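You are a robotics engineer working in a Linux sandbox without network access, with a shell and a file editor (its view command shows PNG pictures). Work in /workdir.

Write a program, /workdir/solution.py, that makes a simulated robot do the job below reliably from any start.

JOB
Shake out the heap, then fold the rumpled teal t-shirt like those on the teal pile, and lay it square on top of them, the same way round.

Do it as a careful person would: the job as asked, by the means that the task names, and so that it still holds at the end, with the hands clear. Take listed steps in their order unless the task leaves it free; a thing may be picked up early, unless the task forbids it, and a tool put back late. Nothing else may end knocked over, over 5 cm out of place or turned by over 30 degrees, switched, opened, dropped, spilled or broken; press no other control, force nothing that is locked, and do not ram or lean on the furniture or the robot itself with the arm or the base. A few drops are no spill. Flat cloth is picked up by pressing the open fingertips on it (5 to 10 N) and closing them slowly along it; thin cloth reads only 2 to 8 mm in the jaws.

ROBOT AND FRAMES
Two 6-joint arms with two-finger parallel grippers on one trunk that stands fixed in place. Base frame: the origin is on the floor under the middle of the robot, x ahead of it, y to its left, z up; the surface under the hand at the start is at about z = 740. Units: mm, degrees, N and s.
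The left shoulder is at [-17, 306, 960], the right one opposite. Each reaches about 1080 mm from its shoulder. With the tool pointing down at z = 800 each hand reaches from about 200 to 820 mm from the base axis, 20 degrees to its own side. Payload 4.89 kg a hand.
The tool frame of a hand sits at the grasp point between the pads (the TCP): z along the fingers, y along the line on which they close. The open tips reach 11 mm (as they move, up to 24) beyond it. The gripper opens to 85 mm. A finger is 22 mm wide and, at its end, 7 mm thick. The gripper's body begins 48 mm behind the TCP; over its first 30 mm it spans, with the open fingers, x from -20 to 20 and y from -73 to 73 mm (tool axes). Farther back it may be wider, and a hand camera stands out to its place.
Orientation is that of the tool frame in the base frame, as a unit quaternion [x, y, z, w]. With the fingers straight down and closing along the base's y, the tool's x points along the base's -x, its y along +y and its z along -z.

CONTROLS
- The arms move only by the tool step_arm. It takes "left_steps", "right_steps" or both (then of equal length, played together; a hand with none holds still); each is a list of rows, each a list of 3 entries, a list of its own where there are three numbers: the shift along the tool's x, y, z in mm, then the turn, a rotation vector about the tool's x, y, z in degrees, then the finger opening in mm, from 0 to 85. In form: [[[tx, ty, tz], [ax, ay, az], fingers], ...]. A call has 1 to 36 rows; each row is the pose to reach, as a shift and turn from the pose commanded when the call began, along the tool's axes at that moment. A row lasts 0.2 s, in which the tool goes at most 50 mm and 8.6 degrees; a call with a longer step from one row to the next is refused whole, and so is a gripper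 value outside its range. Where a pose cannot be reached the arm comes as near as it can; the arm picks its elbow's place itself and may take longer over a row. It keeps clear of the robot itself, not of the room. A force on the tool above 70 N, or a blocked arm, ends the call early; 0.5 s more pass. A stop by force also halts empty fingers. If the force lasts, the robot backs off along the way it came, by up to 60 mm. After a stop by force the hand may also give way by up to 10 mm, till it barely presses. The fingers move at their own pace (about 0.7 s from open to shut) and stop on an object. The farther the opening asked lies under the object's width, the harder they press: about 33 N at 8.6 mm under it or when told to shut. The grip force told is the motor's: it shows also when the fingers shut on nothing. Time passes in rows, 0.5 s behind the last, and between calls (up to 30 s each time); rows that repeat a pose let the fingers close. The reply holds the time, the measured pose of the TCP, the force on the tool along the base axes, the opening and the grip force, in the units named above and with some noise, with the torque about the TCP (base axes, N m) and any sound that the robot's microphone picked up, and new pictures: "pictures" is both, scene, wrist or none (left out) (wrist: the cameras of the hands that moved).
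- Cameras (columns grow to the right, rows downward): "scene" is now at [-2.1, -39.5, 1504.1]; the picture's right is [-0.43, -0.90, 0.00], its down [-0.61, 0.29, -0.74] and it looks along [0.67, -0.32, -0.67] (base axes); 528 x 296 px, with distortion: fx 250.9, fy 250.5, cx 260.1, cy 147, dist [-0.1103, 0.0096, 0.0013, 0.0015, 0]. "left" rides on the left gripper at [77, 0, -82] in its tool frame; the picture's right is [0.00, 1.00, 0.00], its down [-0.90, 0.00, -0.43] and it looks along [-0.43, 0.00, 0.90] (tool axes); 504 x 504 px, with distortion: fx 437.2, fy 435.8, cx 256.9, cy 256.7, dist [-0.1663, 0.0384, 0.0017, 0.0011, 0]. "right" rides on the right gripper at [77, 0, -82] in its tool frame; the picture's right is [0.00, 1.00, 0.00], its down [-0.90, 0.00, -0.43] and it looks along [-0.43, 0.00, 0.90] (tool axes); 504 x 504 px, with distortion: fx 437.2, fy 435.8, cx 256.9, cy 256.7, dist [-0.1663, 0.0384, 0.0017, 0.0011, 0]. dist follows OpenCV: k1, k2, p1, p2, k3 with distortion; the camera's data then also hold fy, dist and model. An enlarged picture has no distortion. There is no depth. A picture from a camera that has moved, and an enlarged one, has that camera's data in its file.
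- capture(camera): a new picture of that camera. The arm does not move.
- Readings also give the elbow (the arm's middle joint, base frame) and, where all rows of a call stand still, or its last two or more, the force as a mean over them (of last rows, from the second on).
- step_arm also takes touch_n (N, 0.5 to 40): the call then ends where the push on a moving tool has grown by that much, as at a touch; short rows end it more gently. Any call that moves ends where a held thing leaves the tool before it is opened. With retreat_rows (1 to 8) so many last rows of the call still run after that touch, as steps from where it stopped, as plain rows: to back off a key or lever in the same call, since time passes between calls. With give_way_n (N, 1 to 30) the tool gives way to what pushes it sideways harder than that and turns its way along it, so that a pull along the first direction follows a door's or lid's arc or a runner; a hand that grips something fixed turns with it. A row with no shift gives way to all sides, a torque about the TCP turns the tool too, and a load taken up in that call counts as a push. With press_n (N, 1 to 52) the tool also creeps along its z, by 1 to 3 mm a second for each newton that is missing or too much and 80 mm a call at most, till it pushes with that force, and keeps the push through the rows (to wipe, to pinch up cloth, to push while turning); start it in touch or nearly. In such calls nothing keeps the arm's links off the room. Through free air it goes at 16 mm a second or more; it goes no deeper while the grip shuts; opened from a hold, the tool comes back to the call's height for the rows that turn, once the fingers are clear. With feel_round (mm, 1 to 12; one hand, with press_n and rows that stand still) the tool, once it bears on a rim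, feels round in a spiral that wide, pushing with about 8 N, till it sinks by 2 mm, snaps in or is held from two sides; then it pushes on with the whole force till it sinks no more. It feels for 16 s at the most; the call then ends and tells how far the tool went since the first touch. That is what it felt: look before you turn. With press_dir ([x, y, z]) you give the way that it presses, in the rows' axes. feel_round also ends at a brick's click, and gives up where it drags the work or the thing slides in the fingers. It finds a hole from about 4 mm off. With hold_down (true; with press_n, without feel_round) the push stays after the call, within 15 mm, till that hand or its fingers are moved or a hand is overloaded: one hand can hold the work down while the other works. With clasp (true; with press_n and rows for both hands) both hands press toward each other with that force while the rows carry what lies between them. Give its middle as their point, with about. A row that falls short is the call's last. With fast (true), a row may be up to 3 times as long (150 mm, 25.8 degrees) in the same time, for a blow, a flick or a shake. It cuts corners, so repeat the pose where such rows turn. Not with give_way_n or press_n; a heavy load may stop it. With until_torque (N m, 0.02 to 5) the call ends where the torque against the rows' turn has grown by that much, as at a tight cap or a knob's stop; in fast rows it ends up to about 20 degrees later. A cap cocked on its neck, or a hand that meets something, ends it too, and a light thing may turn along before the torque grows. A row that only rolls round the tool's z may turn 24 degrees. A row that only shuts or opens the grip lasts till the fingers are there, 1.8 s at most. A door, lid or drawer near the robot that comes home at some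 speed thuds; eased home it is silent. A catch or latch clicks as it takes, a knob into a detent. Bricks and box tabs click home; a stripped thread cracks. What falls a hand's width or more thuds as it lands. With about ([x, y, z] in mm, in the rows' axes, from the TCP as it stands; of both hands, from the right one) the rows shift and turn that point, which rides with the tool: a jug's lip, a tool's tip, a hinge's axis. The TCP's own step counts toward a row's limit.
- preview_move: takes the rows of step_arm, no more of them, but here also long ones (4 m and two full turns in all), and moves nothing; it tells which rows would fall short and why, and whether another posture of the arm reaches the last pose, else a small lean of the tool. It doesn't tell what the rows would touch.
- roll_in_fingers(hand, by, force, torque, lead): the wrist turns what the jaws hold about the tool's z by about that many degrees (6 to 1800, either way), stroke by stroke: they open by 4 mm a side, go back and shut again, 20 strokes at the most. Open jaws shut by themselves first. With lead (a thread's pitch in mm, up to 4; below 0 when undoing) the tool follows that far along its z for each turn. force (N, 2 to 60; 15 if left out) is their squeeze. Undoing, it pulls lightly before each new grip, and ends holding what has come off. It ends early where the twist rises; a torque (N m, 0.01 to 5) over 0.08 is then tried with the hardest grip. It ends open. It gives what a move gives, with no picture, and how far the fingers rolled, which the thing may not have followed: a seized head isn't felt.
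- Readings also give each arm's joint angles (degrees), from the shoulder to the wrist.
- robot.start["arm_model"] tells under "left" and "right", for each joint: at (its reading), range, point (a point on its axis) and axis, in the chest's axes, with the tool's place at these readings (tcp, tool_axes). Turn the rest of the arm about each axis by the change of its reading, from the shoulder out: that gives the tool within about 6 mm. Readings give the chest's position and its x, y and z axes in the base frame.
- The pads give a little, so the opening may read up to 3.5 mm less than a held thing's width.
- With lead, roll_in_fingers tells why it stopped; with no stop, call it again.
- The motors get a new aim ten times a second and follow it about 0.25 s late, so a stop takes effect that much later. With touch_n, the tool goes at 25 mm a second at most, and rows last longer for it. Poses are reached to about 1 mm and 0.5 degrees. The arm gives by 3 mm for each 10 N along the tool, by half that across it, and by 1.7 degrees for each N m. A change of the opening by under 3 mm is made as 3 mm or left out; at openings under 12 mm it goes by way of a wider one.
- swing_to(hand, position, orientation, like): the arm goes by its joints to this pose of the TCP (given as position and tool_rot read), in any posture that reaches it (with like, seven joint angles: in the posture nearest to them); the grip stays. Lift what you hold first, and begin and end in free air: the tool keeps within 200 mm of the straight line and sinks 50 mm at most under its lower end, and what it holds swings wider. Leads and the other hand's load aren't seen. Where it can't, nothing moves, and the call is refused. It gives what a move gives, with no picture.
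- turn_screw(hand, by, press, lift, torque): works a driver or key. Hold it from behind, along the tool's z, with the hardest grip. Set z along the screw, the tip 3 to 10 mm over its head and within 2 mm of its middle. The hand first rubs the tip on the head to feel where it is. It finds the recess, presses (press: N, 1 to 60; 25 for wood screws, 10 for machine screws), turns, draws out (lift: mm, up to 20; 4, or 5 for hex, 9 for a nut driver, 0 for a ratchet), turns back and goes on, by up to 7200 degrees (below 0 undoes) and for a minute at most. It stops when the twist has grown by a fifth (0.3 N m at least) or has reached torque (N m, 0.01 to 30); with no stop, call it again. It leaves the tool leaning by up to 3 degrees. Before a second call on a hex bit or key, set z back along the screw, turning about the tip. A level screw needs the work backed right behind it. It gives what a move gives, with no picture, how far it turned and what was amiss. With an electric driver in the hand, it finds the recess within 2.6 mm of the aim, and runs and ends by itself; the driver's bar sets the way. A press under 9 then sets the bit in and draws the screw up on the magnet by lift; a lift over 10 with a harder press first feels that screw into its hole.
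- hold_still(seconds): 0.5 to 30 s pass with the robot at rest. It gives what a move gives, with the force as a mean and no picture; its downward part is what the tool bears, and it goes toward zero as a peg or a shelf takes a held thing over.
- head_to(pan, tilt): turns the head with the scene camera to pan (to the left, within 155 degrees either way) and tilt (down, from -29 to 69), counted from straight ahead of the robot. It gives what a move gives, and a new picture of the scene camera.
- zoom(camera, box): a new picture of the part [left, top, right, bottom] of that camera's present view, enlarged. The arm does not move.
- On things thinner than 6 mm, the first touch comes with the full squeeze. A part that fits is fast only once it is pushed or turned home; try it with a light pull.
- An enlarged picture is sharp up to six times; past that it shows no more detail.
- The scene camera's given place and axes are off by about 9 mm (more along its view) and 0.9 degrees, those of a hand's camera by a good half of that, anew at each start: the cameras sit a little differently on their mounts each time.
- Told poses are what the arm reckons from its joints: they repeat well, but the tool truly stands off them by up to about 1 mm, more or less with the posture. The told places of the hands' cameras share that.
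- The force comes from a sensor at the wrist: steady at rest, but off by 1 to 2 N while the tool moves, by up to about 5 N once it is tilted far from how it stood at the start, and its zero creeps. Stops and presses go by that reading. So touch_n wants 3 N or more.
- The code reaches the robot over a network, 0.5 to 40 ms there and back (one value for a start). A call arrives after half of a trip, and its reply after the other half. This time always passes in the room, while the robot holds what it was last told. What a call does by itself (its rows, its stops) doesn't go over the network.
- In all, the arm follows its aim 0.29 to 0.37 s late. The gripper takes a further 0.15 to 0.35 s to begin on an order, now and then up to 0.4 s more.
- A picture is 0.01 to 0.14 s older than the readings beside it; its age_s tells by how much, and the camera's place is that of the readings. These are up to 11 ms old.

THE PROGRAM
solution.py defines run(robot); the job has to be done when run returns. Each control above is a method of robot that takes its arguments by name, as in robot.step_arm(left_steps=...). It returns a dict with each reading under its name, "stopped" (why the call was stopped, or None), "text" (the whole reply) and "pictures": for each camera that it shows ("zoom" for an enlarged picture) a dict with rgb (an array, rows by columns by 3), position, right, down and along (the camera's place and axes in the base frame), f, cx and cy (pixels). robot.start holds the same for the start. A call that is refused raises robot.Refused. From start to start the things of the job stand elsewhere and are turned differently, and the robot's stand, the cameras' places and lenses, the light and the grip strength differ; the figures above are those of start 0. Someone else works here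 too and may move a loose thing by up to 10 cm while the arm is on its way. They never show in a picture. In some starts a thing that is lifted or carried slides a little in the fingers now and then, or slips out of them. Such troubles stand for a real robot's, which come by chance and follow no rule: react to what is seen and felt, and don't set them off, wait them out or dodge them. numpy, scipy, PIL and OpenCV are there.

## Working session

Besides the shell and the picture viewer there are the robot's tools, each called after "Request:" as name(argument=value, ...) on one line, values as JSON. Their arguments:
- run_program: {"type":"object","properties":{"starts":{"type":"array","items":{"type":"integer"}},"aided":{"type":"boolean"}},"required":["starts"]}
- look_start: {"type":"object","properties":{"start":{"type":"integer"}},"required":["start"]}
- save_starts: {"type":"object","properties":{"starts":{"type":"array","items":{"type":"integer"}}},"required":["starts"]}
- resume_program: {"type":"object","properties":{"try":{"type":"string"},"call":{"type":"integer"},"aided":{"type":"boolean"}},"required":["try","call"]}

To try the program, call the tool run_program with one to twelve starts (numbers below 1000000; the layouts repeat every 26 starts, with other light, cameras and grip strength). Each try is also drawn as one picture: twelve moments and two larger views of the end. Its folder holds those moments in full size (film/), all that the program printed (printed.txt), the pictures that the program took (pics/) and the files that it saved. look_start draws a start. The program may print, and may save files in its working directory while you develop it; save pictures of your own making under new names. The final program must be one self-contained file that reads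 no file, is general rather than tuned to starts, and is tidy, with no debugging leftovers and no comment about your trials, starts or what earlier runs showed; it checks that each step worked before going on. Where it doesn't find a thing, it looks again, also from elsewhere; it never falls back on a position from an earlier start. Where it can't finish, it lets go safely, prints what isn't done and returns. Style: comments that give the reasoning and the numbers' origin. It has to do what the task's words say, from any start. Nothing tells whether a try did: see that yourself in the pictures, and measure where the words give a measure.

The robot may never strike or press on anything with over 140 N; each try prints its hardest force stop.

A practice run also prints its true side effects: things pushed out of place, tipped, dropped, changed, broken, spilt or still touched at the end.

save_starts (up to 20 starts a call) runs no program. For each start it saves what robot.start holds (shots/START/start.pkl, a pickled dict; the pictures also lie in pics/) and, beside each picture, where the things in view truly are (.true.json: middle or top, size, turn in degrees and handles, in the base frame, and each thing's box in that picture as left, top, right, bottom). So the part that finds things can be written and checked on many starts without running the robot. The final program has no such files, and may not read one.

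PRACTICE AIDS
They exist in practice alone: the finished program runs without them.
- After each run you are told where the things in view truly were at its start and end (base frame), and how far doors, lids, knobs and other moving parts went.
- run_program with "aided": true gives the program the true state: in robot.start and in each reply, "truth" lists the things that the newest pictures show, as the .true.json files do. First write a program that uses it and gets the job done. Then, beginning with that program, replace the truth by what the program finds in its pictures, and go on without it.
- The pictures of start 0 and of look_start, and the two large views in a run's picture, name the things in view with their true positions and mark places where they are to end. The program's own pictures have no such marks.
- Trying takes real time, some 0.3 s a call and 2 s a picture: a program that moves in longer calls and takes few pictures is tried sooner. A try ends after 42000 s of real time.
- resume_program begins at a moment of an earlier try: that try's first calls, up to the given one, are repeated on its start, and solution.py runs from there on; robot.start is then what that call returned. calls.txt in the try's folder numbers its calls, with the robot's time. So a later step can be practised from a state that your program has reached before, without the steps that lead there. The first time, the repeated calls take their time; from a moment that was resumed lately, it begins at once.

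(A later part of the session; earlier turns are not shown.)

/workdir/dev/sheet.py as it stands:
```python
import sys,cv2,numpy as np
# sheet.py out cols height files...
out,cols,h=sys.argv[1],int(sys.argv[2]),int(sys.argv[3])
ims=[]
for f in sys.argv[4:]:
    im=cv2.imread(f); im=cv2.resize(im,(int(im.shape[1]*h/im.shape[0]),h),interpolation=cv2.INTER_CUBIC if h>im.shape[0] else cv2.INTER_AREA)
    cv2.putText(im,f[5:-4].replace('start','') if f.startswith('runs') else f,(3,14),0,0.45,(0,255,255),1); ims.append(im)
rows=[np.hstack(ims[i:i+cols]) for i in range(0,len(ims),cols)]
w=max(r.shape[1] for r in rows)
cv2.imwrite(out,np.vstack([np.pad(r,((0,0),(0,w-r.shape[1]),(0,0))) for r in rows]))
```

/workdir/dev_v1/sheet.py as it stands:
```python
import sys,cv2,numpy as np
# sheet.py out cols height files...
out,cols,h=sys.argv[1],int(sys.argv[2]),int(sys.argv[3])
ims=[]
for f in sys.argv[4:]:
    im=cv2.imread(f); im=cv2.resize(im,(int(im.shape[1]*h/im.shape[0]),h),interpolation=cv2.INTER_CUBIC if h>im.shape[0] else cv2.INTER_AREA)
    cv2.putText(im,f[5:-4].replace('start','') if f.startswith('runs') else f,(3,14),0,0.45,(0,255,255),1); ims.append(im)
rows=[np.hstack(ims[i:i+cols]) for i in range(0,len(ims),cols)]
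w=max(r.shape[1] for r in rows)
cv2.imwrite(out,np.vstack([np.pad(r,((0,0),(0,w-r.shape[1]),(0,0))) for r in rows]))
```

Request:
run_program(starts=[0,1,2,3,6,8,9,10,11,13,14,15], aided=true)

```text
start 0: the program ran to its end; ended at 150 s after 65 calls; force stops 0; side effects: none; picture: runs/010_start0/film.png
truly, at the start (base frame, mm): teal t-shirt middle [752.0, -382.0, 772.0], its own corners (two of the hem, then the upper outer ends) [[673.0, -377.0, 741.0], [746.0, -378.0, 741.0], [789.0, -486.0, 741.0], [707.0, -299.0, 741.0]], the middle of its top edge [833.0, -415.0, 745.0], 20% lying open; folded teal t-shirt middle [401.0, -273.0, 777.0], turned -85.0 degrees; folded teal t-shirt middle [403.0, -279.0, 756.0], turned -88.0 degrees; shirt board middle [401.0, -278.0, 743.0], turned -87.0 degrees
truly, at the end (base frame, mm): teal t-shirt middle [370.0, -275.0, 798.0], its own corners (two of the hem, then the upper outer ends) [[441.0, -201.0, 801.0], [453.0, -352.0, 796.0], [426.0, -275.0, 797.0], [422.0, -258.0, 797.0]], the middle of its top edge [482.0, -270.0, 775.0], 33% lying open; folded teal t-shirt middle [360.0, -278.0, 777.0], turned -85.0 degrees; folded teal t-shirt middle [403.0, -279.0, 756.0], turned -88.0 degrees; shirt board middle [400.0, -278.0, 743.0], turned -87.0 degrees

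start 1: the program ran to its end; ended at 164 s after 64 calls; force stops 0; side effects: none; picture: runs/010_start1/film.png
truly, at the start (base frame, mm): teal t-shirt middle [669.0, -367.0, 772.0], its own corners (two of the hem, then the upper outer ends) [[590.0, -372.0, 741.0], [662.0, -363.0, 741.0], [719.0, -465.0, 741.0], [613.0, -290.0, 741.0]], the middle of its top edge [753.0, -389.0, 745.0], 21% lying open; folded teal t-shirt middle [423.0, -274.0, 777.0], turned -110.0 degrees; folded teal t-shirt middle [418.0, -279.0, 756.0], turned -113.0 degrees; shirt board middle [420.0, -278.0, 743.0], turned -111.0 degrees
truly, at the end (base frame, mm): teal t-shirt middle [411.0, -265.0, 798.0], its own corners (two of the hem, then the upper outer ends) [[520.0, -202.0, 790.0], [464.0, -362.0, 799.0], [463.0, -315.0, 798.0], [484.0, -232.0, 800.0]], the middle of its top edge [523.0, -315.0, 789.0], 35% lying open; folded teal t-shirt middle [423.0, -274.0, 777.0], turned -110.0 degrees; folded teal t-shirt middle [418.0, -279.0, 756.0], turned -113.0 degrees; shirt board middle [420.0, -278.0, 743.0], turned -111.0 degrees

start 2: the program ran to its end; ended at 164 s after 65 calls; force stops 0; side effects: none; picture: runs/010_start2/film.png
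truly, at the start (base frame, mm): teal t-shirt middle [672.0, -384.0, 772.0], its own corners (two of the hem, then the upper outer ends) [[593.0, -375.0, 741.0], [665.0, -380.0, 741.0], [703.0, -490.0, 741.0], [631.0, -299.0, 741.0]], the middle of its top edge [750.0, -422.0, 745.0], 21% lying open; folded teal t-shirt middle [413.0, -309.0, 777.0], turned -83.0 degrees; folded teal t-shirt middle [415.0, -313.0, 756.0], turned -86.0 degrees; shirt board middle [412.0, -314.0, 743.0], turned -85.0 degrees
truly, at the end (base frame, mm): teal t-shirt middle [393.0, -312.0, 794.0], its own corners (two of the hem, then the upper outer ends) [[464.0, -196.0, 780.0], [486.0, -372.0, 799.0], [433.0, -315.0, 800.0], [454.0, -242.0, 799.0]], the middle of its top edge [513.0, -321.0, 789.0], 36% lying open; folded teal t-shirt middle [412.0, -309.0, 777.0], turned -83.0 degrees; folded teal t-shirt middle [415.0, -313.0, 756.0], turned -86.0 degrees; shirt board middle [412.0, -314.0, 743.0], turned -85.0 degrees

start 3: the program ran to its end; ended at 191 s after 69 calls; force stops 0; side effects: none; picture: runs/010_start3/film.png
truly, at the start (base frame, mm): teal t-shirt middle [696.0, -459.0, 772.0], its own corners (two of the hem, then the upper outer ends) [[621.0, -433.0, 741.0], [691.0, -453.0, 741.0], [705.0, -569.0, 741.0], [674.0, -367.0, 741.0]], the middle of its top edge [765.0, -511.0, 745.0], 21% lying open; folded teal t-shirt middle [427.0, -343.0, 777.0], turned -87.0 degrees; folded teal t-shirt middle [428.0, -350.0, 756.0], turned -90.0 degrees; shirt board middle [426.0, -348.0, 743.0], turned -88.0 degrees
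truly, at the end (base frame, mm): teal t-shirt middle [398.0, -352.0, 798.0], its own corners (two of the hem, then the upper outer ends) [[467.0, -276.0, 798.0], [476.0, -437.0, 795.0], [442.0, -336.0, 807.0], [452.0, -329.0, 800.0]], the middle of its top edge [516.0, -362.0, 789.0], 32% lying open; folded teal t-shirt middle [421.0, -344.0, 777.0], turned -87.0 degrees; folded teal t-shirt middle [428.0, -350.0, 756.0], turned -90.0 degrees; shirt board middle [426.0, -348.0, 743.0], turned -88.0 degrees

start 6: the program ran to its end; ended at 171 s after 66 calls; force stops 0; side effects: none; picture: runs/010_start6/film.png
truly, at the start (base frame, mm): teal t-shirt middle [724.0, -357.0, 772.0], its own corners (two of the hem, then the upper outer ends) [[645.0, -345.0, 741.0], [718.0, -352.0, 741.0], [752.0, -463.0, 741.0], [686.0, -270.0, 741.0]], the middle of its top edge [801.0, -396.0, 745.0], 21% lying open; folded teal t-shirt middle [417.0, -271.0, 777.0], turned -68.0 degrees; folded teal t-shirt middle [420.0, -278.0, 756.0], turned -71.0 degrees; shirt board middle [418.0, -276.0, 743.0], turned -70.0 degrees
truly, at the end (base frame, mm): teal t-shirt middle [402.0, -280.0, 794.0], its own corners (two of the hem, then the upper outer ends) [[439.0, -140.0, 775.0], [527.0, -358.0, 756.0], [426.0, -266.0, 793.0], [441.0, -225.0, 798.0]], the middle of its top edge [517.0, -262.0, 791.0], 34% lying open; folded teal t-shirt middle [417.0, -271.0, 777.0], turned -68.0 degrees; folded teal t-shirt middle [419.0, -278.0, 756.0], turned -71.0 degrees; shirt board middle [418.0, -276.0, 743.0], turned -70.0 degrees

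start 8: the program ran to its end; ended at 149 s after 62 calls; force stops 0; side effects: none; picture: runs/010_start8/film.png
truly, at the start (base frame, mm): teal t-shirt middle [732.0, -418.0, 772.0], its own corners (two of the hem, then the upper outer ends) [[653.0, -407.0, 741.0], [726.0, -413.0, 741.0], [762.0, -524.0, 741.0], [692.0, -332.0, 741.0]], the middle of its top edge [810.0, -456.0, 745.0], 21% lying open; folded teal t-shirt middle [403.0, -367.0, 777.0], turned -104.0 degrees; folded teal t-shirt middle [399.0, -377.0, 756.0], turned -107.0 degrees; shirt board middle [401.0, -372.0, 743.0], turned -105.0 degrees
truly, at the end (base frame, mm): teal t-shirt middle [380.0, -361.0, 797.0], its own corners (two of the hem, then the upper outer ends) [[479.0, -309.0, 792.0], [436.0, -465.0, 794.0], [428.0, -387.0, 793.0], [463.0, -353.0, 796.0]], the middle of its top edge [471.0, -416.0, 775.0], 32% lying open; folded teal t-shirt middle [353.0, -356.0, 777.0], turned -101.0 degrees; folded teal t-shirt middle [399.0, -377.0, 756.0], turned -107.0 degrees; shirt board middle [400.0, -372.0, 743.0], turned -105.0 degrees

start 9: the program ran to its end; ended at 135 s after 61 calls; force stops 0; side effects: none; picture: runs/010_start9/film.png
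truly, at the start (base frame, mm): teal t-shirt middle [751.0, -403.0, 772.0], its own corners (two of the hem, then the upper outer ends) [[674.0, -386.0, 741.0], [746.0, -398.0, 741.0], [772.0, -511.0, 741.0], [719.0, -314.0, 741.0]], the middle of its top edge [826.0, -448.0, 745.0], 21% lying open; folded teal t-shirt middle [412.0, -303.0, 777.0], turned -98.0 degrees; folded teal t-shirt middle [410.0, -317.0, 756.0], turned -100.0 degrees; shirt board middle [411.0, -308.0, 743.0], turned -99.0 degrees
truly, at the end (base frame, mm): teal t-shirt middle [390.0, -307.0, 794.0], its own corners (two of the hem, then the upper outer ends) [[495.0, -235.0, 798.0], [463.0, -415.0, 786.0], [441.0, -356.0, 793.0], [437.0, -286.0, 800.0]], the middle of its top edge [501.0, -325.0, 789.0], 35% lying open; folded teal t-shirt middle [412.0, -303.0, 777.0], turned -98.0 degrees; folded teal t-shirt middle [410.0, -317.0, 756.0], turned -100.0 degrees; shirt board middle [410.0, -308.0, 743.0], turned -99.0 degrees

start 10: the program ran to its end; ended at 185 s after 65 calls; force stops 0; side effects: none; picture: runs/010_start10/film.png
truly, at the start (base frame, mm): teal t-shirt middle [761.0, -390.0, 772.0], its own corners (two of the hem, then the upper outer ends) [[682.0, -396.0, 741.0], [754.0, -386.0, 741.0], [813.0, -487.0, 741.0], [704.0, -314.0, 741.0]], the middle of its top edge [845.0, -410.0, 745.0], 21% lying open; folded teal t-shirt middle [431.0, -284.0, 777.0], turned -84.0 degrees; folded teal t-shirt middle [433.0, -289.0, 756.0], turned -87.0 degrees; shirt board middle [431.0, -289.0, 743.0], turned -86.0 degrees
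truly, at the end (base frame, mm): teal t-shirt middle [414.0, -287.0, 797.0], its own corners (two of the hem, then the upper outer ends) [[477.0, -176.0, 794.0], [512.0, -391.0, 789.0], [449.0, -301.0, 800.0], [465.0, -254.0, 800.0]], the middle of its top edge [532.0, -296.0, 789.0], 33% lying open; folded teal t-shirt middle [431.0, -284.0, 777.0], turned -84.0 degrees; folded teal t-shirt middle [433.0, -289.0, 756.0], turned -87.0 degrees; shirt board middle [430.0, -289.0, 743.0], turned -86.0 degrees

start 11: the program ran to its end; ended at 175 s after 66 calls; force stops 0; side effects: none; picture: runs/010_start11/film.png
truly, at the start (base frame, mm): teal t-shirt middle [732.0, -434.0, 772.0], its own corners (two of the hem, then the upper outer ends) [[653.0, -427.0, 741.0], [726.0, -430.0, 741.0], [767.0, -539.0, 741.0], [689.0, -350.0, 741.0]], the middle of its top edge [812.0, -469.0, 745.0], 21% lying open; folded teal t-shirt middle [436.0, -293.0, 777.0], turned -84.0 degrees; folded teal t-shirt middle [438.0, -298.0, 756.0], turned -87.0 degrees; shirt board middle [435.0, -298.0, 743.0], turned -86.0 degrees
truly, at the end (base frame, mm): teal t-shirt middle [429.0, -287.0, 799.0], its own corners (two of the hem, then the upper outer ends) [[492.0, -197.0, 798.0], [523.0, -370.0, 792.0], [490.0, -333.0, 800.0], [476.0, -247.0, 799.0]], the middle of its top edge [548.0, -285.0, 788.0], 33% lying open; folded teal t-shirt middle [436.0, -293.0, 777.0], turned -84.0 degrees; folded teal t-shirt middle [438.0, -298.0, 756.0], turned -87.0 degrees; shirt board middle [435.0, -298.0, 743.0], turned -86.0 degrees

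start 13: the program ran to its end; ended at 149 s after 63 calls; force stops 0; side effects: none; picture: runs/010_start13/film.png
truly, at the start (base frame, mm): teal t-shirt middle [710.0, -346.0, 772.0], its own corners (two of the hem, then the upper outer ends) [[633.0, -328.0, 741.0], [705.0, -341.0, 741.0], [730.0, -455.0, 741.0], [679.0, -257.0, 741.0]], the middle of its top edge [784.0, -392.0, 745.0], 21% lying open; folded teal t-shirt middle [458.0, -242.0, 777.0], turned -88.0 degrees; folded teal t-shirt middle [457.0, -250.0, 756.0], turned -91.0 degrees; shirt board middle [456.0, -247.0, 743.0], turned -89.0 degrees
truly, at the end (base frame, mm): teal t-shirt middle [435.0, -245.0, 795.0], its own corners (two of the hem, then the upper outer ends) [[514.0, -153.0, 798.0], [517.0, -373.0, 755.0], [491.0, -340.0, 792.0], [502.0, -208.0, 800.0]], the middle of its top edge [554.0, -243.0, 789.0], 34% lying open; folded teal t-shirt middle [456.0, -242.0, 777.0], turned -88.0 degrees; folded teal t-shirt middle [457.0, -250.0, 756.0], turned -91.0 degrees; shirt board middle [456.0, -247.0, 743.0], turned -89.0 degrees

start 14: the program ran to its end; ended at 204 s after 70 calls; force stops 0; side effects: none; picture: runs/010_start14/film.png
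truly, at the start (base frame, mm): teal t-shirt middle [653.0, -448.0, 772.0], its own corners (two of the hem, then the upper outer ends) [[573.0, -447.0, 741.0], [646.0, -444.0, 741.0], [695.0, -550.0, 741.0], [603.0, -367.0, 741.0]], the middle of its top edge [735.0, -477.0, 745.0], 20% lying open; folded teal t-shirt middle [397.0, -297.0, 777.0], turned -83.0 degrees; folded teal t-shirt middle [399.0, -301.0, 756.0], turned -85.0 degrees; shirt board middle [396.0, -302.0, 743.0], turned -84.0 degrees
truly, at the end (base frame, mm): teal t-shirt middle [371.0, -304.0, 794.0], its own corners (two of the hem, then the upper outer ends) [[428.0, -169.0, 759.0], [450.0, -421.0, 769.0], [441.0, -287.0, 795.0], [418.0, -259.0, 802.0]], the middle of its top edge [489.0, -286.0, 789.0], 35% lying open; folded teal t-shirt middle [396.0, -297.0, 777.0], turned -83.0 degrees; folded teal t-shirt middle [399.0, -301.0, 756.0], turned -85.0 degrees; shirt board middle [396.0, -302.0, 743.0], turned -84.0 degrees

start 15: the program ran to its end; ended at 188 s after 69 calls; force stops 0; side effects: none; picture: runs/010_start15/film.png
truly, at the start (base frame, mm): teal t-shirt middle [754.0, -437.0, 772.0], its own corners (two of the hem, then the upper outer ends) [[675.0, -429.0, 741.0], [748.0, -433.0, 741.0], [787.0, -543.0, 741.0], [713.0, -353.0, 741.0]], the middle of its top edge [833.0, -474.0, 745.0], 20% lying open; folded teal t-shirt middle [401.0, -288.0, 777.0], turned -86.0 degrees; folded teal t-shirt middle [403.0, -294.0, 756.0], turned -89.0 degrees; shirt board middle [400.0, -293.0, 743.0], turned -88.0 degrees
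truly, at the end (base frame, mm): teal t-shirt middle [398.0, -294.0, 788.0], its own corners (two of the hem, then the upper outer ends) [[475.0, -176.0, 750.0], [470.0, -396.0, 768.0], [495.0, -379.0, 781.0], [464.0, -213.0, 801.0]], the middle of its top edge [513.0, -277.0, 789.0], 39% lying open; folded teal t-shirt middle [401.0, -288.0, 777.0], turned -86.0 degrees; folded teal t-shirt middle [403.0, -294.0, 756.0], turned -89.0 degrees; shirt board middle [400.0, -293.0, 743.0], turned -88.0 degrees
```

```bash
cd /workdir; ls runs/010_start0; python3 dev/sheet.py view/a.png 4 320 $(for k in 0 1 2 3 6 8 9 10 11 13 14 15; do ls runs/010_start$k/side*.png | tail -1; done); for k in 0 1 ; do echo "=== $k"; grep -v '^ *$' runs/010_start$k/printed.txt | grep -vE '^calibrate' | cut -c1-330; done
```

```text
calls.txt
film
film.png
hands05.png
hands07.png
hands09.png
hands11.png
hands15.png
hands18.png
pics
printed.txt
shape01.pkl
shape02.pkl
shape04.pkl
shape08.pkl
shape12.pkl
shape19.pkl
side03.png
side06.png
side10.png
side13.png
side14.png
side16.png
side17.png
side20.png
solution.py
top01.png
top02.png
top04.png
top08.png
top12.png
top19.png
=== 0
start 0 {'hem': 'H2', 'spath': (((70, 80), (135, 140)), ((60, 52), (0, 7))), 'bite': ('press', 9)}
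pile 184 x 230 mm at (397, -275), turned 4.4, taper 30, overhang 5, fill 0.93 774.9 print [-24.3   4.6] [-67.8 -48.2  22.2  59.4]
corner left [ 693. -277.] [1.6 2.3]
corner right [ 788. -506.] [-2.8  3.8]
[pinched 24] real 248 t 31 L z766.4 F5.4 o1.9 g33 R z766.5 F5.3 o2.3 g33
[taut] real 565 t 38 L z1201.1 F-0.2 o1.9 g33 R z1202.7 F-0.7 o1.9 g33
[laid] real 878 t 49 L z1114.0 F0.0 o23.9 g0 R z1114.1 F-0.8 o23.9 g0
take left [499. 280. 740.] [0. 0.] [0. 0.] 0.8
take right [490.  -3. 740.] [0. 0.] [1. 1.] 1.0
[pinched 38] real 1239 t 59 L z766.5 F5.1 o4.6 g9 R z766.2 F7.2 o3.4 g14
[bitten] real 1308 t 60 L z766.2 F8.5 o3.4 g21 R z766.2 F7.2 o3.4 g14
[bitten] real 1386 t 63 L z766.1 F11.2 o3.4 g21 R z766.3 F4.7 o3.0 g33
[unpinched] real 1666 t 72 L z768.0 F1.6 o37.6 g0 R z765.6 F0.8 o38.0 g0
[laid out] real 1698 t 76 L z1115.5 F0.3 o23.6 g0 R z1114.5 F-0.9 o24.3 g0
    truth {'centre': [493, 102, 745], 'corners': [[604, -135, 748], [631, 263, 748], [274, 252, 742], [274, -56, 742]], 'top_z': 770.0, 'own_corners': [[274, 252, 742], [274, -56, 742], [611, -127, 748], [547, 252, 749]], 'lies_open': 0.91, 'neck': [689, 108, 742]}
spread 323 x 426 mm, sleeves 26 and 78, collar 147 wide and 6 aside, area 1341, print 4041 [274.8 101. ] 0.3 print [284.8  11. ]
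take left [301. 197. 740.] [0. 0.] [-2. -1.] 2.1
take right [643. 199. 740.] [0. 0.] [0. 3.] 6.6
[pinched 44] real 2067 t 87 L z767.8 F5.7 o4.6 g32 R z766.1 F6.2 o4.9 g9
[bitten] real 2163 t 89 L z767.8 F6.4 o4.6 g33 R z766.1 F6.7 o4.2 g33
[turned] real 2338 t 94 L z771.2 F2.3 o4.6 g33 R z769.8 F0.4 o4.2 g33
first fold [132.2 130.7 129.3] max 135.1 other side [-125.5 -125.5] print [289.   34.9]
take right [296.  42. 740.] [0. 0.] [ 0. -3.] 3.5
take left [652.  41. 740.] [ 0. -0.] [1. 1.] 2.2
[pinched 44] real 2735 t 111 L z766.3 F6.9 o3.4 g33 R z767.3 F6.7 o6.1 g5
[bitten] real 2813 t 113 L z766.3 F6.9 o3.4 g33 R z767.4 F5.0 o3.4 g33
[turned] real 3022 t 117 L z770.6 F1.5 o3.4 g33 R z771.1 F1.6 o3.4 g33
strip 207 x 426 mm at (485, 123), turned 1.5, taper -14, overhang 4, fill 0.95 [210.4 -14.5]
[strip] real 3135 t 123 L z1113.0 F0.4 o24.3 g0 R z1112.3 F-0.8 o23.6 g0
    truth {'centre': [496, 124, 748], 'corners': [[679, 22, 750], [670, 218, 742], [267, 205, 747], [284, 10, 749]], 'top_z': 767.0, 'own_corners': [[270, 173, 742], [275, 49, 742], [601, 127, 741], [577, 117, 744]], 'lies_open': 0.56, 'neck': [686, 118, 742]}
take left [461. 189. 740.] [0. 0.] [0. 1.] 1.2
take right [464.  57. 740.] [0. 0.] [1. 0.] 1.2
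[pinched 56] real 3323 t 130 L z768.7 F6.1 o6.1 g22 R z768.0 F6.4 o6.1 g26
[lifted] real 3438 t 133 L z991.2 F-0.6 o6.1 g22 R z990.5 F-1.2 o6.1 g26
[laid] real 3746 t 140 L z818.8 F11.5 o6.5 g24 R z819.4 F14.8 o6.5 g27
stack 230 x 248 mm at (373, -270), turned 5.4, taper 59, overhang 12, fill 0.92
[end] real 4130 t 150 L z1073.4 F-0.2 o85.1 g0 R z1122.5 F-0.5 o84.7 g0
    truth {'centre': [370, -275, 798], 'corners': [[492, -364, 802], [458, -155, 795], [261, -180, 795], [277, -386, 800]], 'top_z': 817.0, 'own_corners': [[441, -201, 801], [453, -352, 796], [426, -275, 797], [422, -258, 797]], 'lies_open': 0.33, 'neck': [482, -270, 775]}
=== 1
start 1 {'hem': 'H1', 'spath': (((70, 80), (135, 140), (170, 135)), ((120, 100), (85, 42), (35, 26), (0, 7))), 'bite': ('press', 9), 'step': 10}
pile 184 x 226 mm at (419, -274), turned -21.8, taper 40, overhang 6, fill 0.92 783.8 print [-25.7   3.9] [-68.9 -48.7  21.4  57.3]
corner left [ 599. -270.] [-1.3  2.1]
corner right [ 725. -486.] [-7.   5.8]
[pinched 24] real 539 t 35 L z765.7 F6.1 o2.4 g34 R z767.9 F6.6 o3.2 g5
[bitten] real 671 t 37 L z765.7 F6.0 o2.4 g34 R z767.8 F6.5 o2.4 g34
[taut] real 1003 t 45 L z1202.1 F-0.5 o2.4 g34 R z1203.2 F-0.3 o2.4 g33
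[laid] real 1360 t 57 L z1114.8 F-0.3 o24.3 g0 R z1114.1 F-0.1 o24.3 g0
take left [480. 259. 740.] [0. 0.] [1. 3.] 0.9
take right [488.  12. 740.] [0. 0.] [ 2. -2.] 1.2
[pinched 38] real 1490 t 66 L z766.2 F8.1 o3.2 g34 R z767.2 F5.9 o3.5 g34
[unpinched] real 1806 t 74 L z767.6 F-0.5 o38.4 g0 R z767.0 F0.5 o37.6 g0
[laid out] real 1839 t 78 L z1112.4 F0.0 o24.3 g0 R z1113.9 F-0.3 o23.7 g0
    truth {'centre': [512, 123, 744], 'corners': [[658, -54, 753], [649, 304, 752], [289, 281, 742], [289, -41, 742]], 'top_z': 771.0, 'own_corners': [[289, 281, 742], [289, -41, 742], [636, 4, 756], [613, 284, 749]], 'lies_open': 0.89, 'neck': [707, 113, 742]}
spread 312 x 432 mm, sleeves 33 and 17, collar 129 wide and 2 aside, area 1323, print 3248 [287.7 120.8] -0.0 print [287.4   6.2]
take left [302. 217. 740.] [0. 0.] [1. 2.] 1.3
take right [664. 217. 740.] [ 0. -0.] [5. 3.] 5.5
[pinched 44] real 2308 t 93 L z766.5 F6.1 o4.5 g8 R z767.4 F5.3 o4.5 g6
[bitten] real 2411 t 96 L z766.4 F6.6 o3.5 g22 R z767.3 F7.7 o3.5 g34
[turned] real 2644 t 102 L z771.2 F1.9 o3.5 g21 R z770.7 F2.7 o3.5 g34
first fold [107.9 113.2 118.6] max 125.2 other side [-141.7 -135.9] print [294.   19.8]
take right [304.  37. 740.] [0. 0.] [ 3. -5.] 2.2
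take left [671.  47. 740.] [0. 0.] [ 3. -6.] 4.4
[pinched 44] real 3176 t 122 L z766.2 F4.1 o4.5 g6 R z767.1 F8.4 o4.8 g6
[bitten] real 3292 t 124 L z766.0 F6.5 o3.5 g34 R z767.1 F8.2 o3.5 g34
[turned] real 3535 t 130 L z770.5 F0.9 o3.5 g34 R z772.0 F1.7 o3.5 g34
strip 204 x 439 mm at (500, 123), turned -0.4, taper 1, overhang 6, fill 0.96 [211.9 -15.9]
[strip] real 3628 t 137 L z1113.5 F0.7 o23.7 g0 R z1113.7 F-0.2 o24.3 g0
    truth {'centre': [515, 123, 747], 'corners': [[692, 12, 752], [694, 223, 748], [288, 227, 749], [292, 11, 751]], 'top_z': 765.0, 'own_corners': [[286, 187, 742], [292, 61, 742], [635, 129, 749], [611, 134, 743]], 'lies_open': 0.6, 'neck': [709, 116, 742]}
take left [489. 189. 740.] [0. 0.] [0. 4.] 1.1
take right [488.  57. 740.] [0. 0.] [ 1. -3.] 1.1
[pinched 56] real 3835 t 145 L z768.4 F5.8 o5.6 g21 R z769.1 F6.5 o5.6 g24
[lifted] real 3977 t 147 L z984.6 F-0.4 o5.1 g20 R z986.1 F-0.4 o5.6 g24
[laid] real 4448 t 155 L z824.5 F1.5 o4.8 g34 R z824.0 F1.9 o5.6 g24
stack 233 x 247 mm at (421, -263), turned -19.1, taper 40, overhang 4, fill 0.91
[end] real 4612 t 164 L z1072.5 F0.5 o85.1 g0 R z1122.5 F-0.1 o85.1 g0
    truth {'centre': [411, -265, 798], 'corners': [[539, -185, 785], [348, -139, 806], [278, -328, 798], [464, -403, 803]], 'top_z': 822.0, 'own_corners': [[520, -202, 790], [464, -362, 799], [463, -315, 798], [484, -232, 800]], 'lies_open': 0.35, 'neck': [523, -315, 789]}
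```

View /workdir/view/a.png

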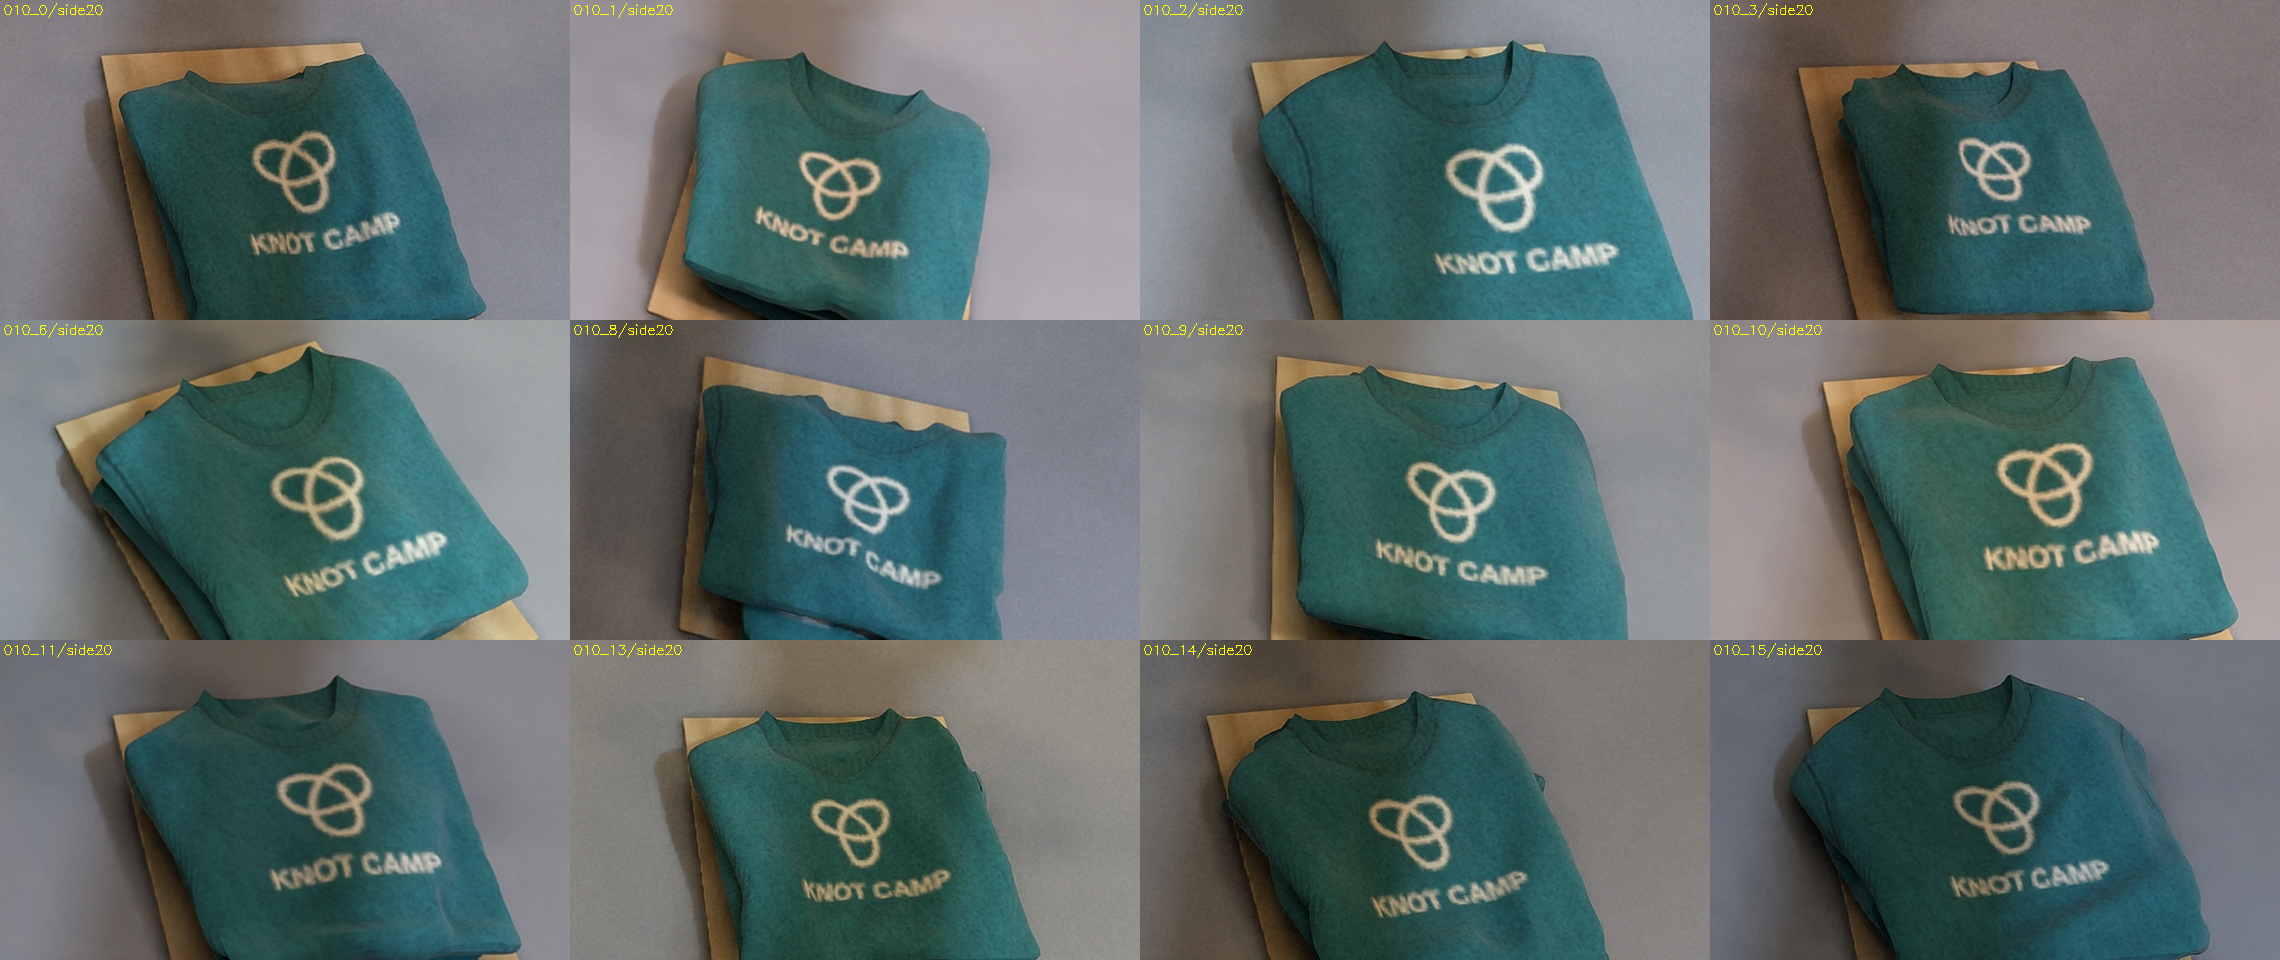

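```bash
cd /workdir; K="0 1 2 3 6 8 9 10 11 13 14 15"; python3 dev/sheet.py view/a.png 4 420 $(for k in $K; do echo runs/010_start$k/top04.png; done); python3 dev/sheet.py view/b.png 4 420 $(for k in $K; do echo runs/010_start$k/top12.png; done); for k in $K; do echo "=== $k"; grep -v '^ *$' runs/010_start$k/printed.txt | grep -E '^(start|spread|first|strip|stack|SHORT|NO|\[pinched|\[bitten|\[laid\] .* L z8)' | sed -E 's/real [0-9]+ //; s/z7[0-9.]+ //g' | cut -c1-150; done
```

```text
=== 0
start 0 {'hem': 'H2', 'spath': (((70, 80), (135, 140)), ((60, 52), (0, 7))), 'bite': ('press', 9)}
[pinched 24] t 31 L F5.4 o1.9 g33 R F5.3 o2.3 g33
[pinched 38] t 59 L F5.1 o4.6 g9 R F7.2 o3.4 g14
[bitten] t 60 L F8.5 o3.4 g21 R F7.2 o3.4 g14
[bitten] t 63 L F11.2 o3.4 g21 R F4.7 o3.0 g33
spread 323 x 426 mm, sleeves 26 and 78, collar 147 wide and 6 aside, area 1341, print 4041 [274.8 101. ] 0.3 print [284.8  11. ]
[pinched 44] t 87 L F5.7 o4.6 g32 R F6.2 o4.9 g9
[bitten] t 89 L F6.4 o4.6 g33 R F6.7 o4.2 g33
first fold [132.2 130.7 129.3] max 135.1 other side [-125.5 -125.5] print [289.   34.9]
[pinched 44] t 111 L F6.9 o3.4 g33 R F6.7 o6.1 g5
[bitten] t 113 L F6.9 o3.4 g33 R F5.0 o3.4 g33
strip 207 x 426 mm at (485, 123), turned 1.5, taper -14, overhang 4, fill 0.95 [210.4 -14.5]
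[pinched 56] t 130 L F6.1 o6.1 g22 R F6.4 o6.1 g26
[laid] t 140 L z818.8 F11.5 o6.5 g24 R z819.4 F14.8 o6.5 g27
stack 230 x 248 mm at (373, -270), turned 5.4, taper 59, overhang 12, fill 0.92
=== 1
start 1 {'hem': 'H1', 'spath': (((70, 80), (135, 140), (170, 135)), ((120, 100), (85, 42), (35, 26), (0, 7))), 'bite': ('press', 9), 'step': 10}
[pinched 24] t 35 L F6.1 o2.4 g34 R F6.6 o3.2 g5
[bitten] t 37 L F6.0 o2.4 g34 R F6.5 o2.4 g34
[pinched 38] t 66 L F8.1 o3.2 g34 R F5.9 o3.5 g34
spread 312 x 432 mm, sleeves 33 and 17, collar 129 wide and 2 aside, area 1323, print 3248 [287.7 120.8] -0.0 print [287.4   6.2]
[pinched 44] t 93 L F6.1 o4.5 g8 R F5.3 o4.5 g6
[bitten] t 96 L F6.6 o3.5 g22 R F7.7 o3.5 g34
first fold [107.9 113.2 118.6] max 125.2 other side [-141.7 -135.9] print [294.   19.8]
[pinched 44] t 122 L F4.1 o4.5 g6 R F8.4 o4.8 g6
[bitten] t 124 L F6.5 o3.5 g34 R F8.2 o3.5 g34
strip 204 x 439 mm at (500, 123), turned -0.4, taper 1, overhang 6, fill 0.96 [211.9 -15.9]
[pinched 56] t 145 L F5.8 o5.6 g21 R F6.5 o5.6 g24
[laid] t 155 L z824.5 F1.5 o4.8 g34 R z824.0 F1.9 o5.6 g24
stack 233 x 247 mm at (421, -263), turned -19.1, taper 40, overhang 4, fill 0.91
=== 2
start 2 {'hem': 'H3', 'spath': (((70, 80), (125, 135)), ((70, 85), (35, 40), (-15, 24), (-35, 7))), 'bite': ('plain', 8), 'force': 9, 'pjaw': 66}
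[pinched 24] t 37 L F9.1 o3.9 g4 R F8.4 o2.7 g31
[bitten] t 39 L F2.8 o2.7 g30 R F9.2 o2.7 g30
[pinched 38] t 66 L F7.1 o3.5 g11 R F9.0 o2.3 g11
[bitten] t 73 L F2.8 o3.1 g25 R F1.3 o2.0 g14
[bitten] t 79 L F2.6 o3.1 g25 R F0.6 o2.0 g16
spread 309 x 431 mm, sleeves 39 and 75, collar 146 wide and 2 aside, area 1330, print 3482 [281.3 109.9] -0.8 print [291.1  -0.8]
[pinched 44] t 103 L F2.7 o3.9 g31 R F8.9 o4.3 g8
[bitten] t 105 L F10.8 o3.9 g31 R F2.1 o3.5 g31
first fold [147.1 148.3 149.5] max 162.3 other side [-106.2 -111.2] print [291.7  46.9]
[pinched 44] t 125 L F8.3 o3.5 g31 R F9.7 o3.1 g31
strip 218 x 439 mm at (495, 118), turned -1.3, taper -11, overhang 6, fill 0.95 [213.  -35.4]
[pinched 66] t 144 L F8.2 o5.9 g24 R F9.3 o7.4 g22
[laid] t 152 L z820.4 F8.0 o5.9 g24 R z820.2 F8.1 o7.4 g22
stack 240 x 244 mm at (403, -309), turned 3.7, taper 49, overhang 7, fill 0.91
=== 3
start 3 {'hem': 'H4', 'spath': (((60, 70), (140, 150), (160, 150)), ((100, 105), (60, 55), (20, 25), (-10, 7))), 'bite': ('press', 14), 'pjaw': 48}
[pinched 24] t 34 L F6.5 o3.3 g2 R F5.6 o3.6 g5
[bitten] t 40 L F6.2 o2.7 g20 R F6.3 o3.6 g3
[bitten] t 46 L F6.5 o2.7 g20 R F5.8 o3.6 g4
[pinched 38] t 77 L F5.7 o6.9 g6 R F6.3 o6.3 g8
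[bitten] t 78 L F5.4 o3.9 g20 R F5.6 o3.9 g20
spread 318 x 434 mm, sleeves 25 and 78, collar 144 wide and -3 aside, area 1350, print 4047 [286.   96.3] 1.8 print [290.4  11.2]
[pinched 44] t 102 L F6.2 o6.0 g6 R F5.0 o3.9 g20
[bitten] t 109 L F5.7 o6.3 g5 R F4.7 o3.9 g20
[bitten] t 115 L F5.9 o6.3 g4 R F4.8 o3.9 g20
first fold [138.7 147.6 156.5] max 156.2 other side [-105.9 -107.1] print [294.4  53.8]
[pinched 44] t 137 L F6.1 o3.6 g20 R F5.5 o7.5 g4
[bitten] t 140 L F6.9 o3.6 g20 R F5.5 o3.6 g19
strip 210 x 429 mm at (500, 134), turned 4.3, taper -13, overhang 10, fill 0.96 [214.6 -18.9]
[pinched 48] t 159 L F5.9 o7.2 g12 R F5.3 o6.9 g14
[bitten] t 166 L F5.8 o7.5 g7 R F6.8 o7.5 g8
[bitten] t 172 L F5.8 o7.2 g9 R F5.4 o7.2 g11
[laid] t 181 L z818.2 F13.1 o7.5 g10 R z818.5 F12.5 o8.1 g13
stack 224 x 251 mm at (406, -345), turned 3.5, taper 53, overhang 7, fill 0.91
=== 6
start 6 {'hem': 'H5', 'spath': (((70, 80), (135, 140), (170, 135)), ((120, 100), (85, 42), (35, 26), (0, 7))), 'bite': ('plain', 8), 'roll': 20, 'step
[pinched 24] t 37 L F8.3 o3.8 g5 R F8.8 o2.4 g30
[bitten] t 39 L F2.3 o2.8 g30 R F9.1 o2.4 g29
[pinched 38] t 69 L F7.9 o3.5 g30 R F8.9 o4.9 g7
[bitten] t 72 L F12.7 o3.5 g30 R F0.5 o3.1 g30
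spread 321 x 399 mm, sleeves 13 and 83, collar 144 wide and 1 aside, area 1273, print 3699 [295.6 120.7] 0.7 print [257.3   1. ]
[pinched 44] t 96 L F14.9 o6.6 g5 R F6.9 o5.9 g4
[bitten] t 99 L F1.2 o3.8 g30 R F0.9 o3.5 g30
SHORT t: 106.3
first fold [ 90.6 105.  119.4] max 122.9 other side [-144.2 -146.4] print [264.5   8.8]
[pinched 44] t 122 L F7.8 o4.9 g5 R F9.7 o7.7 g7
[bitten] t 125 L F0.9 o3.5 g30 R F1.0 o4.5 g29
strip 211 x 441 mm at (481, 116), turned 4.9, taper -19, overhang 17, fill 0.94 [185.3 -10.1]
[pinched 56] t 148 L F9.9 o5.9 g21 R F9.2 o7.7 g9
[bitten] t 151 L F10.3 o5.9 g21 R F1.9 o6.3 g19
[laid] t 161 L z822.9 F3.8 o5.9 g21 R z820.9 F3.9 o6.6 g19
stack 235 x 240 mm at (411, -275), turned 19.4, taper 56, overhang 8, fill 0.90
=== 8
start 8 {'hem': 'H2', 'hjaw': 46, 'spath': (((70, 80), (135, 140), (170, 135)), ((120, 100), (85, 42), (35, 26), (0, 7))), 'sjaw': 54, 'bite': ('press
[pinched 24] t 33 L F6.5 o2.1 g44 R F5.8 o2.1 g44
[pinched 46] t 59 L F6.7 o3.5 g44 R F5.2 o3.5 g44
spread 324 x 395 mm, sleeves 7 and 71, collar 136 wide and 2 aside, area 1260, print 3797 [297.5 101.9] 1.2 print [257.3  -0.4]
[pinched 54] t 82 L F5.6 o4.9 g44 R F5.9 o3.5 g44
first fold [135.5 132.7 129.8] max 140.8 other side [-116.1 -128.9] print [263.9  29.3]
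[pinched 54] t 105 L F5.2 o4.9 g5 R F5.7 o4.9 g30
[bitten] t 108 L F6.4 o3.1 g44 R F5.4 o4.9 g30
strip 211 x 431 mm at (481, 113), turned 0.4, taper -9, overhang 3, fill 0.94 [183.8 -23.3]
[pinched 66] t 130 L F6.1 o6.3 g18 R F6.2 o6.6 g35
[laid] t 139 L z821.8 F7.1 o6.3 g18 R z821.4 F8.2 o7.3 g36
stack 227 x 256 mm at (374, -354), turned -13.7, taper 59, overhang 10, fill 0.91
=== 9
start 9 {'hem': 'H1', 'hjaw': 46, 'spath': (((70, 80), (125, 135)), ((70, 85), (35, 40), (-15, 24), (-35, 7))), 'sjaw': 36, 'bite': ('plain', 14), 'ro
[pinched 24] t 30 L F6.3 o1.5 g41 R F6.2 o2.1 g41
[pinched 46] t 60 L F9.6 o3.2 g36 R F6.1 o4.0 g14
spread 318 x 435 mm, sleeves 23 and 83, collar 133 wide and -3 aside, area 1374, print 3261 [291.4  99.2] 0.3 print [288.6   7.3]
[pinched 36] t 81 L F6.0 o3.2 g41 R F5.9 o3.2 g41
first fold [-146.1 -142.2 -138.3] max 147.2 other side [105.3 113.2] print [291.3 -35.6]
[pinched 36] t 99 L F4.6 o3.2 g41 R F6.0 o3.6 g41
SHORT t: 105.8
strip 222 x 442 mm at (502, 98), turned 2.5, taper -5, overhang 3, fill 0.95 [211.3  34.9]
[pinched 56] t 117 L F7.1 o8.0 g39 R F5.8 o6.1 g27
[laid] t 126 L z823.4 F4.1 o8.0 g40 R z822.3 F3.0 o6.1 g28
stack 244 x 239 mm at (400, -305), turned -9.5, taper 37, overhang 5, fill 0.91
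=== 10
start 10 {'hem': 'H2', 'hjaw': 30, 'spath': (((60, 70), (140, 150), (160, 150)), ((100, 105), (60, 55), (20, 25), (-10, 7))), 'sjaw': 36, 'bite': ('pr
[pinched 24] t 43 L F10.0 o2.9 g5 R F8.0 o3.1 g6
[bitten] t 49 L F10.3 o2.4 g14 R F8.0 o2.4 g36
[pinched 30] t 78 L F14.2 o4.3 g12 R F9.4 o4.3 g12
[bitten] t 80 L F8.9 o3.6 g24 R F7.2 o4.1 g25
spread 318 x 405 mm, sleeves 21 and 82, collar 140 wide and 6 aside, area 1305, print 3881 [301.6 101.1] 1.4 print [268.   10.6]
[pinched 36] t 105 L F9.1 o4.1 g13 R F9.9 o3.6 g12
[bitten] t 107 L F9.6 o3.6 g28 R F9.2 o3.1 g38
first fold [143.2 141.8 140.3] max 144.9 other side [-113.5 -116.5] print [268.8  41.3]
[pinched 36] t 132 L F10.0 o4.1 g12 R F10.0 o2.9 g8
[bitten] t 139 L F7.8 o3.6 g27 R F8.7 o2.9 g12
[bitten] t 145 L F7.6 o3.6 g26 R F10.2 o2.9 g15
strip 199 x 425 mm at (495, 120), turned -0.5, taper -28, overhang 5, fill 0.95 [194.1 -27.8]
[pinched 48] t 165 L F9.9 o6.7 g22 R F8.7 o6.7 g21
[laid] t 175 L z821.0 F5.6 o7.2 g23 R z822.8 F3.0 o6.7 g22
stack 224 x 240 mm at (422, -278), turned 4.8, taper 54, overhang 13, fill 0.92
=== 11
start 11 {'hem': 'H1', 'hjaw': 32, 'spath': (((70, 80), (135, 140)), ((60, 52), (0, 7))), 'sjaw': 30, 'bite': ('plain', 8), 'roll': 20, 'hemlet': 'ope
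[pinched 24] t 36 L F5.8 o2.5 g9 R F6.0 o3.6 g4
[bitten] t 39 L F0.8 o2.5 g19 R F2.3 o3.2 g19
[pinched 32] t 69 L F5.9 o4.7 g2 R F5.9 o4.0 g24
[bitten] t 76 L F0.6 o2.5 g13 R F6.2 o4.0 g24
[bitten] t 83 L F1.4 o2.5 g11 R F6.0 o4.0 g24
spread 311 x 424 mm, sleeves 18 and 26, collar 152 wide and -2 aside, area 1274, print 3583 [290.8 101.2] -1.5 print [287.1  10.3]
[pinched 30] t 106 L F6.0 o4.0 g4 R F4.3 o4.0 g9
[bitten] t 108 L F2.7 o2.9 g18 R F1.9 o3.6 g18
SHORT t: 115.1
first fold [103.6 113.8 124. ] max 124.5 other side [-148.9 -145.5] print [289.5  17.4]
[pinched 30] t 130 L F6.3 o3.6 g4 R F5.3 o3.2 g3
[bitten] t 132 L F3.0 o2.5 g23 R F0.8 o2.5 g24
strip 200 x 437 mm at (497, 105), turned 0.4, taper 9, overhang 6, fill 0.95 [205.8  -4.4]
[pinched 56] t 153 L F5.5 o7.2 g14 R F5.9 o4.7 g4
[bitten] t 155 L F6.1 o7.2 g14 R F3.0 o3.6 g24
[laid] t 165 L z820.6 F3.6 o7.2 g14 R z817.4 F4.7 o3.6 g24
stack 230 x 243 mm at (437, -285), turned 6.2, taper 38, overhang 6, fill 0.91
=== 13
start 13 {'hem': 'H4', 'hjaw': 46, 'spath': (((70, 80), (135, 140), (170, 135)), ((120, 100), (85, 42), (35, 26), (0, 7))), 'sjaw': 54, 'bite': ('pres
[pinched 24] t 33 L F7.5 o2.3 g40 R F6.5 o2.7 g41
[pinched 46] t 64 L F5.3 o4.9 g5 R F4.9 o3.4 g40
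[bitten] t 65 L F4.8 o3.0 g40 R F4.6 o3.4 g41
spread 306 x 430 mm, sleeves 17 and 16, collar 134 wide and 17 aside, area 1275, print 4026 [292.3  97.1] 2.6 print [288.7   9.1]
[pinched 54] t 90 L F6.2 o3.4 g41 R F5.7 o5.7 g6
[bitten] t 92 L F5.9 o3.4 g41 R F5.2 o4.2 g40
first fold [-115.9 -114.4 -112.9] max 124.2 other side [134.7 146. ] print [289.5 -11.5]
[pinched 54] t 111 L F7.1 o3.0 g38 R F6.0 o3.4 g41
strip 214 x 440 mm at (501, 106), turned 2.5, taper -22, overhang 17, fill 0.95 [209.3  11.4]
[pinched 56] t 130 L F7.3 o6.5 g33 R F4.9 o6.5 g28
[laid] t 139 L z820.7 F7.5 o6.5 g33 R z820.5 F10.3 o6.8 g30
stack 235 x 243 mm at (445, -243), turned 1.8, taper 54, overhang 16, fill 0.91
=== 14
start 14 {'hem': 'H5', 'hjaw': 46, 'spath': (((60, 70), (140, 150), (160, 150)), ((100, 105), (60, 55), (20, 25), (-10, 7))), 'bite': ('plain', 14), '
[pinched 24] t 36 L F6.1 o2.9 g8 R F6.3 o3.2 g5
[bitten] t 43 L F0.3 o2.3 g26 R F0.7 o3.2 g4
[bitten] t 46 L F0.2 o2.3 g26 R F1.5 o2.3 g26
[pinched 46] t 76 L F7.6 o3.2 g27 R F4.8 o4.0 g6
[bitten] t 79 L F6.0 o3.2 g26 R F0.7 o3.2 g26
spread 317 x 401 mm, sleeves 4 and 83, collar 141 wide and -17 aside, area 1234, print 3631 [290.1  98.9] 3.0 print [259.5   1.5]
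[pinched 44] t 105 L F5.8 o4.0 g5 R F5.4 o4.4 g6
[bitten] t 112 L F0.4 o2.9 g26 R F2.1 o4.4 g6
[bitten] t 115 L F0.5 o2.9 g26 R F0.8 o3.6 g25
first fold [142.2 136.2 130.2] max 155.8 other side [-106.7 -122.9] print [262.5  32.7]
[pinched 44] t 139 L F6.1 o4.8 g6 R F5.7 o5.6 g4
[bitten] t 147 L F0.5 o4.4 g9 R F0.9 o4.0 g26
[bitten] t 149 L F0.6 o3.6 g26 R F0.8 o4.0 g25
strip 208 x 421 mm at (479, 125), turned -2.2, taper -44, overhang 23, fill 0.97 [190.8 -19. ]
[pinched 66] t 176 L F5.6 o7.5 g12 R F5.8 o8.1 g16
[bitten] t 183 L F1.4 o8.1 g10 R F6.0 o8.1 g15
[bitten] t 186 L F1.2 o6.8 g22 R F5.9 o8.1 g16
[laid] t 194 L z820.4 F11.1 o7.2 g23 R z819.3 F6.9 o8.1 g16
stack 237 x 253 mm at (386, -297), turned 4.1, taper 35, overhang 16, fill 0.88
=== 15
start 15 {'hem': 'H3', 'hjaw': 30, 'spath': (((70, 80), (125, 135)), ((70, 85), (35, 40), (-15, 24), (-35, 7))), 'sjaw': 36, 'bite': ('press', 14), 'f
[pinched 24] t 30 L F3.0 o2.0 g25 R F5.5 o2.4 g25
[pinched 30] t 58 L F3.6 o4.0 g10 R F4.0 o2.4 g4
[bitten] t 65 L F4.2 o4.8 g2 R F4.1 o2.0 g24
[bitten] t 71 L F3.6 o4.8 g3 R F3.8 o2.0 g25
spread 319 x 428 mm, sleeves 19 and 88, collar 144 wide and 8 aside, area 1366, print 3929 [285.6 101.6] 0.1 print [293.6   1.8]
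[pinched 36] t 94 L F3.0 o3.6 g25 R F3.5 o5.6 g3
[bitten] t 100 L F3.6 o3.6 g25 R F3.7 o4.0 g9
[bitten] t 102 L F3.8 o3.6 g24 R F3.9 o3.6 g25
first fold [-146.4 -150.7 -154.9] max 157.5 other side [109.7 104.8] print [297.5 -51.9]
[pinched 36] t 124 L F4.1 o3.2 g21 R F4.3 o6.0 g4
[bitten] t 130 L F4.1 o3.2 g21 R F4.9 o5.6 g4
[bitten] t 136 L F4.1 o3.2 g21 R F3.7 o4.4 g8
strip 216 x 433 mm at (501, 90), turned -1.5, taper -24, overhang 6, fill 0.96 [214.5  38.1]
[pinched 40] t 157 L F3.9 o4.0 g10 R F4.3 o4.0 g9
[bitten] t 163 L F4.1 o4.4 g6 R F3.6 o4.4 g7
[bitten] t 170 L F4.0 o4.4 g4 R F4.1 o3.6 g25
[laid] t 179 L z816.9 F2.8 o4.4 g4 R z821.6 F2.7 o3.6 g24
stack 254 x 262 mm at (407, -293), turned -2.7, taper 60, overhang 11, fill 0.85
```

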